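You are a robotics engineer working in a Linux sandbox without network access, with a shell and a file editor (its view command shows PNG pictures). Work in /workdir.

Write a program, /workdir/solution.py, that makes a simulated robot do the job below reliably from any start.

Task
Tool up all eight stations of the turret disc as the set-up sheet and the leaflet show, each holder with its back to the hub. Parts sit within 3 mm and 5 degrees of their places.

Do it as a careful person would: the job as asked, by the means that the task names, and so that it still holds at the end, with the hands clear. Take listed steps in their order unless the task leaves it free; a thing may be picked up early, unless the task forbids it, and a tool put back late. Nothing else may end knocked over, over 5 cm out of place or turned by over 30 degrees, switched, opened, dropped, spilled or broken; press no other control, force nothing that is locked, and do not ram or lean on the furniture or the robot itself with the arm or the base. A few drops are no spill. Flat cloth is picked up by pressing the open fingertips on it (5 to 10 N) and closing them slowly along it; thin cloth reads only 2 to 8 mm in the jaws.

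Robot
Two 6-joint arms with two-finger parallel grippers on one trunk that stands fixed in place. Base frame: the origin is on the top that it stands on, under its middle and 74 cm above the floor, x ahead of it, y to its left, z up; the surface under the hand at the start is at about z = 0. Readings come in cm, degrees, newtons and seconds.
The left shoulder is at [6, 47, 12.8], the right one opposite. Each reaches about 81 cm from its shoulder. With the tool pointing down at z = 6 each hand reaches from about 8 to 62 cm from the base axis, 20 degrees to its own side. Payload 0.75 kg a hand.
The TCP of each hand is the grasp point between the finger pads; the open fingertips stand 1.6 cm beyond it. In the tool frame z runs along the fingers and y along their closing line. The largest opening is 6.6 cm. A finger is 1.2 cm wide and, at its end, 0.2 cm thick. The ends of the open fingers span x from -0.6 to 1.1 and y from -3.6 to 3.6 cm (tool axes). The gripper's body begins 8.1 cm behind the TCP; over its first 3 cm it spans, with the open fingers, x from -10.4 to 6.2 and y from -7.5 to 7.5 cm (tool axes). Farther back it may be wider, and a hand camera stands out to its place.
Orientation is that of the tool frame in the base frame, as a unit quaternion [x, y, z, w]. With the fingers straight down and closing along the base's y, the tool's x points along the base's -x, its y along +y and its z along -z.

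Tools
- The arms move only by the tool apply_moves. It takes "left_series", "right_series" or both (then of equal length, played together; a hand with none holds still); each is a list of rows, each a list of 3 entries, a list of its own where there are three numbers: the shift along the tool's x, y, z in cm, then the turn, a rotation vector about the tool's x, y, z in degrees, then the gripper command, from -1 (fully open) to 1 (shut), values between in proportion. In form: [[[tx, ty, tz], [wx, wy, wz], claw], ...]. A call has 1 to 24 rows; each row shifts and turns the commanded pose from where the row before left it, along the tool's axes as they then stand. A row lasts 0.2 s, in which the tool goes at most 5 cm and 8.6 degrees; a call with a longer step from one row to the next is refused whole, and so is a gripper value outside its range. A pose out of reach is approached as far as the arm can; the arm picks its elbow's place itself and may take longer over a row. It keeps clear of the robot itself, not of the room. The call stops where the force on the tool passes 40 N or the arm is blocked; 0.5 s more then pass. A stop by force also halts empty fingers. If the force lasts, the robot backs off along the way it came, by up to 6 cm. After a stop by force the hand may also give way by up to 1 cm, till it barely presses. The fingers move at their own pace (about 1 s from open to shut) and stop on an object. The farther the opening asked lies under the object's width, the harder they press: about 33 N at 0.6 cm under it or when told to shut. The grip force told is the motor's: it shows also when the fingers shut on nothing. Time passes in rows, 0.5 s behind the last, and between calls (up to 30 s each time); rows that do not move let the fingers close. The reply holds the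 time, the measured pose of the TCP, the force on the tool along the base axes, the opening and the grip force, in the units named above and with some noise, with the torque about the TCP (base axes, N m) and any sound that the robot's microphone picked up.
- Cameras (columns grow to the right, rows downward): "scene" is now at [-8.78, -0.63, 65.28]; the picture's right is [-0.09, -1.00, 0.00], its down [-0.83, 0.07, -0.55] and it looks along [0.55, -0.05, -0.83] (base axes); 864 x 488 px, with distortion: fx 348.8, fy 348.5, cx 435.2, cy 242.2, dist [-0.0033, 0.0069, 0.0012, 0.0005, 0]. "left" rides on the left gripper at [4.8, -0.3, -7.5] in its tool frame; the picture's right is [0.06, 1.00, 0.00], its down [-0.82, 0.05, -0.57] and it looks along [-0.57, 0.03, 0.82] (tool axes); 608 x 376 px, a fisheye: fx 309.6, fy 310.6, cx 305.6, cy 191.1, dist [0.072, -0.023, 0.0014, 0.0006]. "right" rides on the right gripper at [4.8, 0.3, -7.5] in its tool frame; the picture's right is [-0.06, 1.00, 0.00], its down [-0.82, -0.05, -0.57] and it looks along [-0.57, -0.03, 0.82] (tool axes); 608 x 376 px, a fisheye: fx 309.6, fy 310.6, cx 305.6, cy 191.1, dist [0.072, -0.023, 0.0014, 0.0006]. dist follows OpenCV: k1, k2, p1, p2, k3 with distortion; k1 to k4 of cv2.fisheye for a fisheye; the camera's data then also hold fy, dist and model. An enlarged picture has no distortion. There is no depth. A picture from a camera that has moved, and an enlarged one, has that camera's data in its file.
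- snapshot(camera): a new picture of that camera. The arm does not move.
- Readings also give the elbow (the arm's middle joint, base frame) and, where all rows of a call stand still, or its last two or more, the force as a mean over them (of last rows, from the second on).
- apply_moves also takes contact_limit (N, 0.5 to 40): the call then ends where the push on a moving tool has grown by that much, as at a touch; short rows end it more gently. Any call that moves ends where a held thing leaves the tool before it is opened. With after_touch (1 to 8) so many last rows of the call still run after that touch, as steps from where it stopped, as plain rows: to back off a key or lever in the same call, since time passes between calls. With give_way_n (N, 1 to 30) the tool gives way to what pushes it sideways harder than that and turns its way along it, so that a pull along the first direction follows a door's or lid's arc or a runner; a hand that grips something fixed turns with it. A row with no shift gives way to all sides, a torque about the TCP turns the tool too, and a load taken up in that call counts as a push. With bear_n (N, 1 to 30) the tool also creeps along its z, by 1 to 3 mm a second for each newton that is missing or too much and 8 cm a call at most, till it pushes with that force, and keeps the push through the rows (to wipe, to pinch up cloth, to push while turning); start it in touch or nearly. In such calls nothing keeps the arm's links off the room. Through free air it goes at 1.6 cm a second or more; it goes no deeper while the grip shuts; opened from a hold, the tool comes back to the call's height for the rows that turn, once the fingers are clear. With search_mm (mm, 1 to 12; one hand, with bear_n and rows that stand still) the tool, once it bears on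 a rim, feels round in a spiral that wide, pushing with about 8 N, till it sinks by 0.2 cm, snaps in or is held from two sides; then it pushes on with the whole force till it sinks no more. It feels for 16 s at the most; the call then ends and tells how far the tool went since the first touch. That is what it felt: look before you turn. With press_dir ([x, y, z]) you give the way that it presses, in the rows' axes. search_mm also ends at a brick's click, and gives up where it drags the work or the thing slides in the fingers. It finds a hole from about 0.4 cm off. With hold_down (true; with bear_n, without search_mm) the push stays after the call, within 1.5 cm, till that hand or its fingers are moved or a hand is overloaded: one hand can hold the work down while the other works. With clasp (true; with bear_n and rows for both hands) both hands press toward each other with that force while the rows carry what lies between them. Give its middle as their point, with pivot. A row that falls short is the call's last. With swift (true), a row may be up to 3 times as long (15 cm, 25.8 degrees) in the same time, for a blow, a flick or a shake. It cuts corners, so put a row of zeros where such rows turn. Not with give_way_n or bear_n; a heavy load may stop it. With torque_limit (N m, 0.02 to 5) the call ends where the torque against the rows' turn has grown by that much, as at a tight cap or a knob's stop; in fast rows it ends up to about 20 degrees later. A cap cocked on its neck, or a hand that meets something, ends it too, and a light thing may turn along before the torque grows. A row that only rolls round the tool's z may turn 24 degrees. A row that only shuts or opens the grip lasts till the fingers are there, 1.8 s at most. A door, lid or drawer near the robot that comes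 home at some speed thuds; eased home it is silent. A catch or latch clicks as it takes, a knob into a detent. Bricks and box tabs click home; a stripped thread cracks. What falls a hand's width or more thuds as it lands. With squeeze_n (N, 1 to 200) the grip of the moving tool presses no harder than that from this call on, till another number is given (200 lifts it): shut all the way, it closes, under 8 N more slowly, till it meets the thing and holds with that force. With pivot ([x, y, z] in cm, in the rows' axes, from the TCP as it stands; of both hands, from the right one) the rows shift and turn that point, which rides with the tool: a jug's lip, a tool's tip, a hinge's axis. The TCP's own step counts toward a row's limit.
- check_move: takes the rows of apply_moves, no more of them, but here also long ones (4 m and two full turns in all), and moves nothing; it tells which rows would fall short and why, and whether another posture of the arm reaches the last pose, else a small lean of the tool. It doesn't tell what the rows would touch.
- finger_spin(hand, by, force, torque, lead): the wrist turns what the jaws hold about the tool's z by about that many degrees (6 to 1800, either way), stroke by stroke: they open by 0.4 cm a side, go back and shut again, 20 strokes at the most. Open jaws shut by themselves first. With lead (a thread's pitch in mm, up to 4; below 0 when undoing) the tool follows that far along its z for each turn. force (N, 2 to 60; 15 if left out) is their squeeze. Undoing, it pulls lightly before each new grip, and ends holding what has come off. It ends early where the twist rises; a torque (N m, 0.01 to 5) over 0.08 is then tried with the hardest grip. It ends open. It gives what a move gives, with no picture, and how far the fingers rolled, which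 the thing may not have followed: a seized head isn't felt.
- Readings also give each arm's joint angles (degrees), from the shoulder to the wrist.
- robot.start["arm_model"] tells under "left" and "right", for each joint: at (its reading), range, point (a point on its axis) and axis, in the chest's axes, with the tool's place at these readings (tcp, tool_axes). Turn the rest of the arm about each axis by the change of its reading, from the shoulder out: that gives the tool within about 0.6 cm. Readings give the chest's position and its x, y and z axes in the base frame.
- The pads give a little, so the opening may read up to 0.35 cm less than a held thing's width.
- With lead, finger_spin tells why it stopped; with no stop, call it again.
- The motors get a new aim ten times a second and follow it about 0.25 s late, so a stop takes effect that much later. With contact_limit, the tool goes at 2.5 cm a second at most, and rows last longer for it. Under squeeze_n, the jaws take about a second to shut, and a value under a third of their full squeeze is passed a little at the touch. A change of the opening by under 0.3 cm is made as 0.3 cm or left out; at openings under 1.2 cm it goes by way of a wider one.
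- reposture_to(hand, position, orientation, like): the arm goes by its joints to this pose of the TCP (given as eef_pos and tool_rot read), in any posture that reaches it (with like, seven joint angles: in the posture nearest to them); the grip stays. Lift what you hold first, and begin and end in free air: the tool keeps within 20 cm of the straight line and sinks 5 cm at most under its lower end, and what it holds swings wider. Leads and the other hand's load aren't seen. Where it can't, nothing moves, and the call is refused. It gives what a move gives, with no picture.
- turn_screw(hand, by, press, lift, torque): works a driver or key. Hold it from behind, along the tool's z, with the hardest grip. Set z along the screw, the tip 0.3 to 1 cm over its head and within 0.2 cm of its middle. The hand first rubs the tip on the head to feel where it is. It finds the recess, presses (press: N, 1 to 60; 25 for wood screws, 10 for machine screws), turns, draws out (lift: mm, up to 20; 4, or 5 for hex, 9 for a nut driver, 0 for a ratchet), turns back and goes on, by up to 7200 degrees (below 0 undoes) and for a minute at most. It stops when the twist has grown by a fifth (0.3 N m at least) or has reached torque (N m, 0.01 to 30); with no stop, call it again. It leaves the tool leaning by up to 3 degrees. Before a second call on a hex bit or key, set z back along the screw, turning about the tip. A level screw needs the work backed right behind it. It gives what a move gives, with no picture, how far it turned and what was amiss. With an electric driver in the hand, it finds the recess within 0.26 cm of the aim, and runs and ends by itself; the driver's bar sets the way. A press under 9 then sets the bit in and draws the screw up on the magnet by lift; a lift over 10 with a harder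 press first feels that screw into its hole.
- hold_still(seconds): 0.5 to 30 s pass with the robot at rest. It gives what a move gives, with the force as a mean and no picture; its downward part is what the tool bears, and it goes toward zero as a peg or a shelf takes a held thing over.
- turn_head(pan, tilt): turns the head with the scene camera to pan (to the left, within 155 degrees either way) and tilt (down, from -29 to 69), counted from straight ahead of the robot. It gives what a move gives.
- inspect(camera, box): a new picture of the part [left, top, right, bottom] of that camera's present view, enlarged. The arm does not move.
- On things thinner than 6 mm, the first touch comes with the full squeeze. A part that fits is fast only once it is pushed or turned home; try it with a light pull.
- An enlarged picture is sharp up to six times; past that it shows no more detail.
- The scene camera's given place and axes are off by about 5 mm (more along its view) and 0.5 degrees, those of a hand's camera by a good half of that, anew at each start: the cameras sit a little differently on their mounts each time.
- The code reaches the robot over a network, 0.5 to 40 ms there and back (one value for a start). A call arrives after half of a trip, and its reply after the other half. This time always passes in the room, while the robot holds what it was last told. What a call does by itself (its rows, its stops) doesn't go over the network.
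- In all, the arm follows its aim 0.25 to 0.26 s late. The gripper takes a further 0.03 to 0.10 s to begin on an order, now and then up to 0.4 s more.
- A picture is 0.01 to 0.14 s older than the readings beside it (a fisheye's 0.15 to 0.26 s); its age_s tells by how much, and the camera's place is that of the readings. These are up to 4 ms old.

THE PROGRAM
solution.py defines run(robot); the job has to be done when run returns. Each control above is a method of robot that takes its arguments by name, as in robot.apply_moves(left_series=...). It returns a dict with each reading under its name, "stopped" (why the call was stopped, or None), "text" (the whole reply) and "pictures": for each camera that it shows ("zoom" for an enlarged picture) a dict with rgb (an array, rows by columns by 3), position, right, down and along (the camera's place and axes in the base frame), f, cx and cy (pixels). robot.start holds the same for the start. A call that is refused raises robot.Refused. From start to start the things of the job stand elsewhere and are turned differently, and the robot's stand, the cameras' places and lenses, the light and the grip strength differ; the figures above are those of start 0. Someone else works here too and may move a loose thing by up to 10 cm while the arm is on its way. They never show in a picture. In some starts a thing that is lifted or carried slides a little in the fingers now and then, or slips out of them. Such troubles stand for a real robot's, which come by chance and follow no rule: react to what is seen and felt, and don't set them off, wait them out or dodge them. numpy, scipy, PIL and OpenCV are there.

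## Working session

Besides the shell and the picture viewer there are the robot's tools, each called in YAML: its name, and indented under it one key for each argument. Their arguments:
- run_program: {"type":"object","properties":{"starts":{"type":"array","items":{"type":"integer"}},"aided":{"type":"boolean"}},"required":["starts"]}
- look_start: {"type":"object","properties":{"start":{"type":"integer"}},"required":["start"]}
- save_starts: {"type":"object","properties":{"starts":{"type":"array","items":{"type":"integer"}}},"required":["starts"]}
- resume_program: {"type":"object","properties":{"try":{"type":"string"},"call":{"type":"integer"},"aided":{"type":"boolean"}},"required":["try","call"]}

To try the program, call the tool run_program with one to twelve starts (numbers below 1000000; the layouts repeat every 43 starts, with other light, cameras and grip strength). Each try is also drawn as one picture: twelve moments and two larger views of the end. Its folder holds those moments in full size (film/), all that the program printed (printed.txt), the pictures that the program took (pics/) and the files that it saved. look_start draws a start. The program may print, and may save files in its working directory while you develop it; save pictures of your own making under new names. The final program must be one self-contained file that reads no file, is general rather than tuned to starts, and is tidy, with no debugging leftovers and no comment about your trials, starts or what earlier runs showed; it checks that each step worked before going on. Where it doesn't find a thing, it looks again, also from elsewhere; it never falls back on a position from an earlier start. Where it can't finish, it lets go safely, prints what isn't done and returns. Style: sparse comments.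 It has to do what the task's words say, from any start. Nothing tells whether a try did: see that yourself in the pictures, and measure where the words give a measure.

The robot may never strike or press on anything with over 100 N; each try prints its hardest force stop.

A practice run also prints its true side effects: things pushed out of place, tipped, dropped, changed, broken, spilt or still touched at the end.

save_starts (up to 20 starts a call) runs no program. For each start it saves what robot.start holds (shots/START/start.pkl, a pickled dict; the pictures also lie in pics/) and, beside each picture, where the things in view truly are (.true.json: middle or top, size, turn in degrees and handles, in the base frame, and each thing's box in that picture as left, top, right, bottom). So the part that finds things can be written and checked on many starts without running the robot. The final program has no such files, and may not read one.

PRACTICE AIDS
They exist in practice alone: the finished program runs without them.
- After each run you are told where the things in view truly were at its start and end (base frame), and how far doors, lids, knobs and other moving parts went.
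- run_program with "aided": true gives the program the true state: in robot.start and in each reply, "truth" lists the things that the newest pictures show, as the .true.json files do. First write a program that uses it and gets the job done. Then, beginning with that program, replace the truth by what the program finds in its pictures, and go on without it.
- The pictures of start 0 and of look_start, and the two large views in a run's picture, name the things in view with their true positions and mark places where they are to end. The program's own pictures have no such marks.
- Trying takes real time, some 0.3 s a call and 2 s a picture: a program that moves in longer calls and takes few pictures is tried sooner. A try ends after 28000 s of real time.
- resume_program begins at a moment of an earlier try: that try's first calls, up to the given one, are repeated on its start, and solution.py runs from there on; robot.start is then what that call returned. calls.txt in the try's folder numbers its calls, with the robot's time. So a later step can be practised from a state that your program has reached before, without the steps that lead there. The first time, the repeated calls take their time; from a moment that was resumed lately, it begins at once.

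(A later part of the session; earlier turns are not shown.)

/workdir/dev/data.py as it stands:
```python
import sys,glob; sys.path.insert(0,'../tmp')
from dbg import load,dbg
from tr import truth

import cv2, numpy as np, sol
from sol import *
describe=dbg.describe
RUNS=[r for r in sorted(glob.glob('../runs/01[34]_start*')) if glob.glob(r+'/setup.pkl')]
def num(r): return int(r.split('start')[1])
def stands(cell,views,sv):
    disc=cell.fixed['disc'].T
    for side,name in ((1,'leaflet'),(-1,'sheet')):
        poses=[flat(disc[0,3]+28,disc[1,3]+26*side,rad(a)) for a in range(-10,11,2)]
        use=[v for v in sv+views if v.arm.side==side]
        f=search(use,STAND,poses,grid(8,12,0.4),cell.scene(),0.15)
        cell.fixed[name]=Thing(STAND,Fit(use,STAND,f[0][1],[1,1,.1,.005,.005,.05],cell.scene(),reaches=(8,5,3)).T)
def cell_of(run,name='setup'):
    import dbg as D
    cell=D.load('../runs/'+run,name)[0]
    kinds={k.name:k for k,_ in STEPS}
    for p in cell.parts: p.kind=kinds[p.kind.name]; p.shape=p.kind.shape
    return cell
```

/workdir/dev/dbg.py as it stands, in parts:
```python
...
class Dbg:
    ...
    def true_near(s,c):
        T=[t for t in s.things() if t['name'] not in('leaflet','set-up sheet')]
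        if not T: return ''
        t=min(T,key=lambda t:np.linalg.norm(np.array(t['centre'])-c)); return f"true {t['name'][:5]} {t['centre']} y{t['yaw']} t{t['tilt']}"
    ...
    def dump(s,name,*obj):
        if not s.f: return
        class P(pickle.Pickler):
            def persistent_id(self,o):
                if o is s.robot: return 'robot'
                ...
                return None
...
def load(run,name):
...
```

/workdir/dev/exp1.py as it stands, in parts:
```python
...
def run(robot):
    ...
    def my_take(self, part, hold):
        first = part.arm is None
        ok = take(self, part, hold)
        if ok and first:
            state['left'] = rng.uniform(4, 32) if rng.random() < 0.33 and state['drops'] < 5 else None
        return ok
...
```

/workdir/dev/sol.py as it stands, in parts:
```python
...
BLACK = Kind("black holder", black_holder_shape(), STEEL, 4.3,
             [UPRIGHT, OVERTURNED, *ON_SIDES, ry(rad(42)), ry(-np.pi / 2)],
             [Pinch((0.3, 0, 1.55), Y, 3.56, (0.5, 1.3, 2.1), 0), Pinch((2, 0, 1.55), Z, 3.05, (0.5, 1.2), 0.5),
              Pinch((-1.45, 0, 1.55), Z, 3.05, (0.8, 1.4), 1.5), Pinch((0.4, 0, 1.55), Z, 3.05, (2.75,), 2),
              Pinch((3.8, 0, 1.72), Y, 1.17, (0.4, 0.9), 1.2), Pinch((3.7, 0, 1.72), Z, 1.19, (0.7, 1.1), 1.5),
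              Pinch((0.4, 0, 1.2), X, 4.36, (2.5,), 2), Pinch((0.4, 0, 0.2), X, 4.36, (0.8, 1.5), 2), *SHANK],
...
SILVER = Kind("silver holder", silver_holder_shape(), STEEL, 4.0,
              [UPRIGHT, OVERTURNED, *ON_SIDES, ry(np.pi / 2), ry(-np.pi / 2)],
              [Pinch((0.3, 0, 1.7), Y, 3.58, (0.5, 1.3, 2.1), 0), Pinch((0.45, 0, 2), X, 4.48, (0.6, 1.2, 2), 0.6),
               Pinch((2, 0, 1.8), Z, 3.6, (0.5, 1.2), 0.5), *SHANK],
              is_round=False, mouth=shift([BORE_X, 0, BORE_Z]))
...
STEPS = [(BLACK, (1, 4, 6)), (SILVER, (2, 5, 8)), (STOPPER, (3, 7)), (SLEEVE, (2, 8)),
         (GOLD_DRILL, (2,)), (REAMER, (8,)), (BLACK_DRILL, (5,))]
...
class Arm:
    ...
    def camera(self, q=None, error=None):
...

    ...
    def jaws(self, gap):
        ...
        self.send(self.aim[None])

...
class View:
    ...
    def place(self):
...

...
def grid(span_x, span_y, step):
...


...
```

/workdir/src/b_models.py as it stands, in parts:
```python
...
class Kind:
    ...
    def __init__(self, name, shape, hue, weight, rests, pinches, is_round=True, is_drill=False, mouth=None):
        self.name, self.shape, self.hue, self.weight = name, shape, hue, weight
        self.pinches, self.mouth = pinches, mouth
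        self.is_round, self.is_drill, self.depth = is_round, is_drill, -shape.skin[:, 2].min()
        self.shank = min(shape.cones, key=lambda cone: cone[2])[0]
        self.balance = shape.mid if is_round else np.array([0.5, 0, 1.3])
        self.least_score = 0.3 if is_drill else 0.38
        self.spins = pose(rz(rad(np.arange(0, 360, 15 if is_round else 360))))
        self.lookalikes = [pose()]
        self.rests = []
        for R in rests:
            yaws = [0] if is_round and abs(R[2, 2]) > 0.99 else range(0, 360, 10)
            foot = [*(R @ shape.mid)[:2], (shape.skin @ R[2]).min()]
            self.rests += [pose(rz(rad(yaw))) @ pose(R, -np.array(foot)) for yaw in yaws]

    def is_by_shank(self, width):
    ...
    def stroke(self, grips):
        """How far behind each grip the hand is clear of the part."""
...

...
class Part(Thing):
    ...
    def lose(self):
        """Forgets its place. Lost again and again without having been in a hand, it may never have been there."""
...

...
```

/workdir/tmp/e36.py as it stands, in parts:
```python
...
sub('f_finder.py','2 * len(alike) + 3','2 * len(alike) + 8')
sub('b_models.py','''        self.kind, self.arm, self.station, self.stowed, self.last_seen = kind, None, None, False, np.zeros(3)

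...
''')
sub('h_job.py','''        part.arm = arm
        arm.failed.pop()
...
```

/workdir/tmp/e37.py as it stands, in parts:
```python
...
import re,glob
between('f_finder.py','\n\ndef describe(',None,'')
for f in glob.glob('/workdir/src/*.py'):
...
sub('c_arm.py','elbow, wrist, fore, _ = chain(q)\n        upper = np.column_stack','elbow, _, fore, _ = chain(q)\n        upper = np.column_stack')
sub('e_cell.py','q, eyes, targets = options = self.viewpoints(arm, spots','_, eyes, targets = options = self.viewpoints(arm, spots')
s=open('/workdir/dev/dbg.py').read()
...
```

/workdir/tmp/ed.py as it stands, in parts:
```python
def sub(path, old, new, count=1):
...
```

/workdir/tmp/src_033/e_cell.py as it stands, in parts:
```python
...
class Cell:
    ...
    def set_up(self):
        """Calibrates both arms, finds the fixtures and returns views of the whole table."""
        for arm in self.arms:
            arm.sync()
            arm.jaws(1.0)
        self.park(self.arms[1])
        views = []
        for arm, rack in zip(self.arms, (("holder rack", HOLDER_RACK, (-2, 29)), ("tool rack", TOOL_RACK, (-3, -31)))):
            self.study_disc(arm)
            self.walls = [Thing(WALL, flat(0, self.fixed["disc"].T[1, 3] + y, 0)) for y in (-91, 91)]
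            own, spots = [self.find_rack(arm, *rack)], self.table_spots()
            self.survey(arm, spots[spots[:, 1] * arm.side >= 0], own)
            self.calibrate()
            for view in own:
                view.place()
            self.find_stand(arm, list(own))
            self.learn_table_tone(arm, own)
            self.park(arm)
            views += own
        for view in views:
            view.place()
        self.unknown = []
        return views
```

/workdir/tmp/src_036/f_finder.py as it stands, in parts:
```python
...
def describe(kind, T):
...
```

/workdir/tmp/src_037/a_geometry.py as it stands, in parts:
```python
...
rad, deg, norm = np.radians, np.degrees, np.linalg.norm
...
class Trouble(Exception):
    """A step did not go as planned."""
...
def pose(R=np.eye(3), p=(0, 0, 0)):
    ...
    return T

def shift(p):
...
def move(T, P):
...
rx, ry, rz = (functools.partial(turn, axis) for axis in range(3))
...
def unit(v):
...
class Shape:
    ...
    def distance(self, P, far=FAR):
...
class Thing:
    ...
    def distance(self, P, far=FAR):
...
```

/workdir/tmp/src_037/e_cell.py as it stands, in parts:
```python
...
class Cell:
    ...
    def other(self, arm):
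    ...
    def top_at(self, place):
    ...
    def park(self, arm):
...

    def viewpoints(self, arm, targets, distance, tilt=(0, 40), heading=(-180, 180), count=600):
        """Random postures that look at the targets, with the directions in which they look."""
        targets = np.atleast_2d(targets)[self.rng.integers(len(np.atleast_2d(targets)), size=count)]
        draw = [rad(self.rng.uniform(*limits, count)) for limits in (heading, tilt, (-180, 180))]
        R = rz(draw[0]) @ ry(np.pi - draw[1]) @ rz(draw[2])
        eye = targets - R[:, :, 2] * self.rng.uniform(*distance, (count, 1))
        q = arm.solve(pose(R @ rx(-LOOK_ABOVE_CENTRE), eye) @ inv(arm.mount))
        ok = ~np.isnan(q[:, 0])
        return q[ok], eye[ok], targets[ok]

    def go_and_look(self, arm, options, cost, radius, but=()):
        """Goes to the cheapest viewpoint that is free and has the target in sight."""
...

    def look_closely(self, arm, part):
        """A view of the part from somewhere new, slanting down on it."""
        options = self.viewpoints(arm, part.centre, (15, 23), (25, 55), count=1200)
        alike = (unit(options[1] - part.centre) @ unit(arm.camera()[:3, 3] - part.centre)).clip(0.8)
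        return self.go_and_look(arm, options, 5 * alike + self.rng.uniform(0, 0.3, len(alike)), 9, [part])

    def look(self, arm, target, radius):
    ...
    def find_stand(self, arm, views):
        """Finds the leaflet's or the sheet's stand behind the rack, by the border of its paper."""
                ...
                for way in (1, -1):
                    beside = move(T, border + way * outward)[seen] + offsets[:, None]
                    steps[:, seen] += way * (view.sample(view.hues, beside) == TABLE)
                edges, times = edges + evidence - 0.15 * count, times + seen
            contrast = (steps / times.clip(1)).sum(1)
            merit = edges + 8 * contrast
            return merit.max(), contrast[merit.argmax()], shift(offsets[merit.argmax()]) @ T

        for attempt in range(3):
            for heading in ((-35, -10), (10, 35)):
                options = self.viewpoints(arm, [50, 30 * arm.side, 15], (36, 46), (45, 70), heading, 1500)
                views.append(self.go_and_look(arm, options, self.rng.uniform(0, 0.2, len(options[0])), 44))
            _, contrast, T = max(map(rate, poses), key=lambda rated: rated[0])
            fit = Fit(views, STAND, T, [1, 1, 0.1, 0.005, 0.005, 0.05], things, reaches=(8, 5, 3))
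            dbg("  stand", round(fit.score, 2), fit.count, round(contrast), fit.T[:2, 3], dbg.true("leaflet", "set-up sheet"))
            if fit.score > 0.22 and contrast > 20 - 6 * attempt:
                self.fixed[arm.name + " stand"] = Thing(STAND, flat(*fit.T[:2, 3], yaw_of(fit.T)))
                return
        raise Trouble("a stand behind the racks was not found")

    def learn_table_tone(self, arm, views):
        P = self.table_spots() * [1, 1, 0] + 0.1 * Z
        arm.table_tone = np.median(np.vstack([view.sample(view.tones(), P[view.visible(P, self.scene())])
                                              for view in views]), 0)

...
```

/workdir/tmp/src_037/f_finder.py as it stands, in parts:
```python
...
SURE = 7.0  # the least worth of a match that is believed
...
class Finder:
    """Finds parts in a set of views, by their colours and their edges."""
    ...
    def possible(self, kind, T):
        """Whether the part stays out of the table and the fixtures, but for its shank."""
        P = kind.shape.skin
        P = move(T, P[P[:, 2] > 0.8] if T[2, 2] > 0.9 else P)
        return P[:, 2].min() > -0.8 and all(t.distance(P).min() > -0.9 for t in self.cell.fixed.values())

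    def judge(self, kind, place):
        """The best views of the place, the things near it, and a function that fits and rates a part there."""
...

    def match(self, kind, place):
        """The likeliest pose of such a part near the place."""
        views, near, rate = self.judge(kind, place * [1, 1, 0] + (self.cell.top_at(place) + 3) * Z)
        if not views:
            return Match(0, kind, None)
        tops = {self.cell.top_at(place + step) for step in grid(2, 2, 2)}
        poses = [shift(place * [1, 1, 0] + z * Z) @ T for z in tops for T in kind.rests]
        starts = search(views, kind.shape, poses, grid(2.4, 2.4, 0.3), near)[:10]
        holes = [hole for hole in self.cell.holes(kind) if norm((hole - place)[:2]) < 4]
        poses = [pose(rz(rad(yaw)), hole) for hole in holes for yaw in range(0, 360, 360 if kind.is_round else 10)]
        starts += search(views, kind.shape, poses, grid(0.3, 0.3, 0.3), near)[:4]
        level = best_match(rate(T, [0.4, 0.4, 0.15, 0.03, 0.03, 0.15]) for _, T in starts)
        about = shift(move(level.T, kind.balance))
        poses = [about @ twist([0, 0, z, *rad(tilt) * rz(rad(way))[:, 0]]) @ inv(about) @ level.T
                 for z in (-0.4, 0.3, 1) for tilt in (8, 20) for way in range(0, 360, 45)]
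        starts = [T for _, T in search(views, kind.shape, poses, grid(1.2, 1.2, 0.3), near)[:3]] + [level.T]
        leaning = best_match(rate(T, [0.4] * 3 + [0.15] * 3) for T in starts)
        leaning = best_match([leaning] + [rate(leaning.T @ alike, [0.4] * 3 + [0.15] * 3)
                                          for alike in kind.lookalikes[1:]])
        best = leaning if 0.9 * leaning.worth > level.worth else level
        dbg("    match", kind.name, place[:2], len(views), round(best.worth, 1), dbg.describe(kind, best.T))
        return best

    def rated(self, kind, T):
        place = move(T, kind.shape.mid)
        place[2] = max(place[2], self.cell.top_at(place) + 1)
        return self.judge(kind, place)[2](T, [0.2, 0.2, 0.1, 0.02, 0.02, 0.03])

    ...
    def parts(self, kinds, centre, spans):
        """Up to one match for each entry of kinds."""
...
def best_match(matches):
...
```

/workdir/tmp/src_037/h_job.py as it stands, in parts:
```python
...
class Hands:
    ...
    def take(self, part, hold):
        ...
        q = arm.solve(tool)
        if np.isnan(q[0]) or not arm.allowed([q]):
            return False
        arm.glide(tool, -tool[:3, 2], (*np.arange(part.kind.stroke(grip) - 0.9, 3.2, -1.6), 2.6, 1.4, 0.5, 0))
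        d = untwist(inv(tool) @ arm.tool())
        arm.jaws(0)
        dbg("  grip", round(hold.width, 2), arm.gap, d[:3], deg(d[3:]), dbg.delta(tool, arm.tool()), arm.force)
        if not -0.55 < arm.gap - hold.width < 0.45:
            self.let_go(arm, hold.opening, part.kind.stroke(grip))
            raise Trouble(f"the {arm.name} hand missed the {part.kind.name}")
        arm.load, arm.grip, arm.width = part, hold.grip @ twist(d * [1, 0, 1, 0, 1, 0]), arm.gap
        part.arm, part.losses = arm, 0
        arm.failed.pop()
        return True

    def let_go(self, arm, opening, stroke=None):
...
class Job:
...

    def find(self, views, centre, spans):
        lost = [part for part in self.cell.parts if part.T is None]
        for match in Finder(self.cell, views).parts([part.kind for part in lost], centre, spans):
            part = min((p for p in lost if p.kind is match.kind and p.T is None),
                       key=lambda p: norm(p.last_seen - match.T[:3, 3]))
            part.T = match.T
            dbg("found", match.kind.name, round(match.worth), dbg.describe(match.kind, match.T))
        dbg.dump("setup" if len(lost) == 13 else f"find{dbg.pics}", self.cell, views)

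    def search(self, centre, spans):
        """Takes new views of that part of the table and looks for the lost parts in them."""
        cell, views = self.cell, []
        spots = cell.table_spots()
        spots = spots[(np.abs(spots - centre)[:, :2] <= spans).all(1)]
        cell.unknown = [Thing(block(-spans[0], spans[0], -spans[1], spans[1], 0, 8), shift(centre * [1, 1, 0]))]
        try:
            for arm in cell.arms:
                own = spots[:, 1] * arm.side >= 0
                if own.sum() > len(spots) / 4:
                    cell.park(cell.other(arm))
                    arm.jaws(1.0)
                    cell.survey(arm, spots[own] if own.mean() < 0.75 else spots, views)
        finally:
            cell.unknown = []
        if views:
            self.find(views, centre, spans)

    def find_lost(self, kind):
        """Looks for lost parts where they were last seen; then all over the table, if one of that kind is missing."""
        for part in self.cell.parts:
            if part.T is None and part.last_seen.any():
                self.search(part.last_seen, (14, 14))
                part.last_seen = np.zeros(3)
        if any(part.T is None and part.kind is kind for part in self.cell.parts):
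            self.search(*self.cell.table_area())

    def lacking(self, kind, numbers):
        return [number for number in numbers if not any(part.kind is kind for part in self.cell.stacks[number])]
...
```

```bash
cd /workdir/tmp; cat ed.py; cat > e40.py <<'E'
from ed import *
sub('b_models.py','''        self.rests = []
        for R in rests:
            yaws = [0] if is_round and abs(R[2, 2]) > 0.99 else range(0, 360, 10)
            foot = [*(R @ shape.mid)[:2], (shape.skin @ R[2]).min()]
            self.rests += [pose(rz(rad(yaw))) @ pose(R, -np.array(foot)) for yaw in yaws]
''','''        self.rests = [self.set_down(rz(rad(yaw)) @ R) for R in rests
                      for yaw in range(0, 360, 360 if is_round and abs(R[2, 2]) > 0.99 else 10)]

    def set_down(self, R):
        """The pose in that attitude with the middle over the origin and the lowest point level with it."""
        return pose(R, -np.array([*(R @ self.shape.mid)[:2], (self.shape.skin @ R[2]).min()]))
''')
sub('f_finder.py','''        """Whether the part stays out of the table and the fixtures, but for its shank."""
        P = kind.shape.skin
        P = move(T, P[P[:, 2] > 0.8] if T[2, 2] > 0.9 else P)
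        return P[:, 2].min() > -0.8 and all(t.distance(P).min() > -0.9 for t in self.cell.fixed.values())
''','''        """Whether the part stays out of the table, the fixtures and the seated parts, but for its shank."""
        P = kind.shape.skin
        P = move(T, P[P[:, 2] > 0.8] if T[2, 2] > 0.9 else P)
        return (P[:, 2].min() > -0.8 and all(t.distance(P).min() > -0.9 for t in self.cell.fixed.values())
                and all(part.distance([P.mean(0)])[0] > 0 for part in self.cell.parts if part.station))
''')
sub('f_finder.py','''        tops = {self.cell.top_at(place + step) for step in grid(2, 2, 2)}
        poses = [shift(place * [1, 1, 0] + z * Z) @ T for z in tops for T in kind.rests]
        starts = search(views, kind.shape, poses, grid(2.4, 2.4, 0.3), near)[:10]
''','''        starts = search(views, kind.shape, self.lying(place, kind.rests), grid(2.4, 2.4, 0.3), near)[:10]
''')
sub('f_finder.py','''    def match(self, kind, place):
''','''    def lying(self, place, rests):
        tops = {self.cell.top_at(place + step) for step in grid(2, 2, 2)}
        return [shift(place * [1, 1, 0] + z * Z) @ T for z in tops for T in rests]

    def match(self, kind, place):
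''')
sub('f_finder.py','''    def rated(self, kind, T):
''','''    def match_anyhow(self, kind, place):
        """Like match, but the part may be propped up at any angle."""
        plain = self.match(kind, place)
        views, near, rate = self.judge(kind, place)
        attitudes = Rotation.from_quat(self.cell.rng.normal(size=(1200 if kind.is_round else 4000, 4))).as_matrix()
        poses = self.lying(place, [kind.set_down(R) for R in attitudes])
        starts = search(views, kind.shape, poses, grid(2.4, 2.4, 0.3), near)[:20]
        propped = best_match(rate(T, [0.4] * 3 + [0.15] * 3) for _, T in starts)
        propped = best_match(rate(propped.T @ alike, [0.4] * 3 + [0.15] * 3) for alike in kind.lookalikes)
        dbg("    anyhow", kind.name, round(propped.worth, 1), dbg.describe(kind, propped.T))
        return propped if 0.9 * propped.worth > plain.worth else plain

    def rated(self, kind, T):
''')
sub('e_cell.py','''    def look_closely(self, arm, part):
        """A view of the part from somewhere new, slanting down on it."""
        options = self.viewpoints(arm, part.centre, (15, 23), (25, 55), count=1200)
        alike = (unit(options[1] - part.centre) @ unit(arm.camera()[:3, 3] - part.centre)).clip(0.8)
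        return self.go_and_look(arm, options, 5 * alike + self.rng.uniform(0, 0.3, len(alike)), 9, [part])
''','''    def look_closely(self, arm, part, earlier):
        """A view that slants down on the part from another side than the earlier ones."""
        options = self.viewpoints(arm, part.centre, (15, 23), (25, 55), count=1200)
        sides = unit(np.array([view.T[:3, 3] for view in earlier]).reshape(-1, 3) - part.centre)
        alike = (unit(options[1] - part.centre) @ sides.T).max(1, initial=0.7)
        return self.go_and_look(arm, options, 5 * alike + self.rng.uniform(0, 0.3, len(alike)), 9, [part])
''')
sub('e_cell.py','''    def learn_table_tone(self, arm, views):
''','''    def find_stand_anew(self, arm):
        """A falling part can shove a stand."""
        old = self.fixed.pop(arm.name + " stand")
        self.unknown = [old]
        try:
            with contextlib.suppress(Trouble):
                self.ready_to_look(arm)
                self.find_stand(arm, [])
        finally:
            self.unknown = []
            self.fixed.setdefault(arm.name + " stand", old)

    def learn_table_tone(self, arm, views):
''')
sub('e_cell.py','''    def viewpoints(self, arm,''','''    def ready_to_look(self, arm):
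        self.park(self.other(arm))
        arm.jaws(1.0)

    def viewpoints(self, arm,''')
sub('h_job.py','''        for attempt in range(3):
            view = self.cell.look_closely(arm, part) if attempt else self.cell.look(arm, place[:3, 3] + 2 * Z, 9)
''','''        views = []
        for _ in range(3):
            view = self.cell.look_closely(arm, part, views) if views else self.cell.look(arm, place[:3, 3] + 2 * Z, 9)
            views.append(view)
''')
sub('h_job.py','''            self.let_go(arm, hold.opening, part.kind.stroke(grip))
            raise Trouble(f"the {arm.name} hand missed''','''            self.let_go(arm, hold.opening, part.kind.stroke(grip))
            if not giver:
                part.lose()
            raise Trouble(f"the {arm.name} hand missed''')
sub('h_job.py','''    def find(self, views, centre, spans):
        lost =''','''    def find(self, views, centre, spans):
        """Returns those of the lost parts that the views show."""
        lost =''')
sub('h_job.py','''        dbg.dump("setup" if len(lost) == 13 else f"find{dbg.pics}", self.cell, views)
''','''        dbg.dump("setup" if len(lost) == 13 else f"find{dbg.pics}", self.cell, views)
        return [part for part in lost if part.T is not None]

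    def study(self, part):
        """Settles from close views how a part lies that may have fallen."""
        cell, views = self.cell, []
        for arm in cell.arms:
            if cell.fixed[arm.name + " stand"].distance([part.centre], 10)[0] < part.shape.radius + 1:
                cell.find_stand_anew(arm)
        arm = min(cell.arms, key=lambda arm: norm(arm.shoulder - part.centre))
        cell.ready_to_look(arm)
        with contextlib.suppress(Trouble):
            for _ in range(3):
                views.append(cell.look_closely(arm, part, views))
        dbg.dump(f"study{dbg.pics}", cell, views, cell.parts.index(part))
        if len(views) > 1:
            match = Finder(cell, views, [part]).match_anyhow(part.kind, part.centre)
            dbg("studied", part.kind.name, len(views), round(match.worth), dbg.describe(part.kind, match.T), dbg.true_near(part.centre))
            if match.worth > SURE:
                part.T = match.T
''')
sub('h_job.py','''                    cell.park(cell.other(arm))
                    arm.jaws(1.0)
''','''                    cell.ready_to_look(arm)
''')
sub('h_job.py','''        if views:
            self.find(views, centre, spans)
''','''        for part in self.find(views, centre, spans) if views else []:
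            if not (part.kind.is_drill and part.T[2, 2] > 0.99):
                self.study(part)
''')
sub('h_job.py','''        if any(part.T is None and part.kind is kind for part in self.cell.parts):
            self.search''','''        if any(part.T is None and part.kind is kind for part in self.cell.parts):
            for arm in self.cell.arms:
                self.cell.find_stand_anew(arm)
            self.search''')
E
python3 e40.py; cd ..; grep -n "def distance" -A12 src/a_geometry.py; grep -n "^def unit" -A3 src/a_geometry.py; grep -n "SETBACKS =\|^FAR" src/*.py
```

```text
def sub(path, old, new, count=1):
    path='/workdir/src/'+path
    s=open(path).read(); assert s.count(old)>=1, (path, old[:60]); assert count!=1 or s.count(old)==1,(path,old[:60],s.count(old))
    open(path,'w').write(s.replace(old,new))
def between(path, a, b, new):
    path='/workdir/src/'+path
    s=open(path).read(); i=s.index(a); j=s.index(b,i) if b else len(s); open(path,'w').write(s[:i]+new+s[j:])
186:    def distance(self, P, far=FAR):
187-        near = (np.abs(P - self.mid) < self.half + far).all(-1)
188-        d = np.full(near.shape, far)
189-        if near.any():
190-            d[near] = np.minimum((self._over_planes(P[near]) + self.offsets).max(0).min(0), far)
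191-        return d
192-
193-    def hides(self, eye, P, grow=-0.02):
194-        start = self._over_planes(eye[None]) + self.offsets - grow
195-        rate = self._over_planes(P - eye)
196-        t = -start / np.where(np.abs(rate) < 1e-9, 1e-9, rate)
197-        enter = np.where(rate <= -1e-9, t, 0).max(0).clip(0)
198-        leave = np.where(rate > -1e-9, t, 1).min(0).clip(None, 1)
--
221:    def distance(self, P, far=FAR):
222-        return self.shape.distance(move(inv(self.T), P), far)
223-
224-
225-def block(*bounds):
226-    s = Shape(skin_step=3)
227-    s.box(*bounds, edges=False)
228-    return s.done()
84:def unit(v):
85-    return v / (norm(v, axis=-1, keepdims=True) + 1e-12)
86-
87-
src/a_geometry.py:21:SETBACKS = (Trouble, ValueError, ArithmeticError, cv2.error)  # the last three: a fit or a picture that fails
src/a_geometry.py:90:FAR = 3.0  # clearances are not told apart beyond this
```

```bash
cd /workdir; sed -i 's/d = np.full(near.shape, far)/d = np.full(near.shape, far, float)/' src/a_geometry.py; sed -i "s/rng.random() < 0.33 and state\['drops'\] < 5/rng.random() < 0.42 and state['drops'] < 7/" dev/exp1.py; python3 build.py 303 305 306 311 312 313 314 315 316 317 318 319; cd dev; cat > t_d.py <<'E'
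from data import *
import dbg as D, time
kinds={k.name:k for k,_ in STEPS}
for run,name,kind,place in (('040_start303','find102',BLACK,[35.4,19.8,1.1]),('040_start312','find129',SILVER,[54.4,-6.9,3.2])):
    cell,views=D.load('../runs/'+run,name)
    for p in cell.parts: p.kind=kinds[p.kind.name]; p.shape=p.kind.shape
    part=min((p for p in cell.parts if p.T is not None),key=lambda p:norm(p.centre-place))
    t=time.time(); m=Finder(cell,views,[part]).match_anyhow(kind,part.centre); print(run,round(m.worth,1),describe(kind,m.T),round(time.time()-t))
E
OPENBLAS_NUM_THREADS=1 python3 t_d.py
```

```text
040_start303 43.4 at [37.4 22.4  1.6], leaning 52, turned 33 55
040_start312 21.7 at [55.4 -8.   1.7], leaning 91, turned 40 26
```

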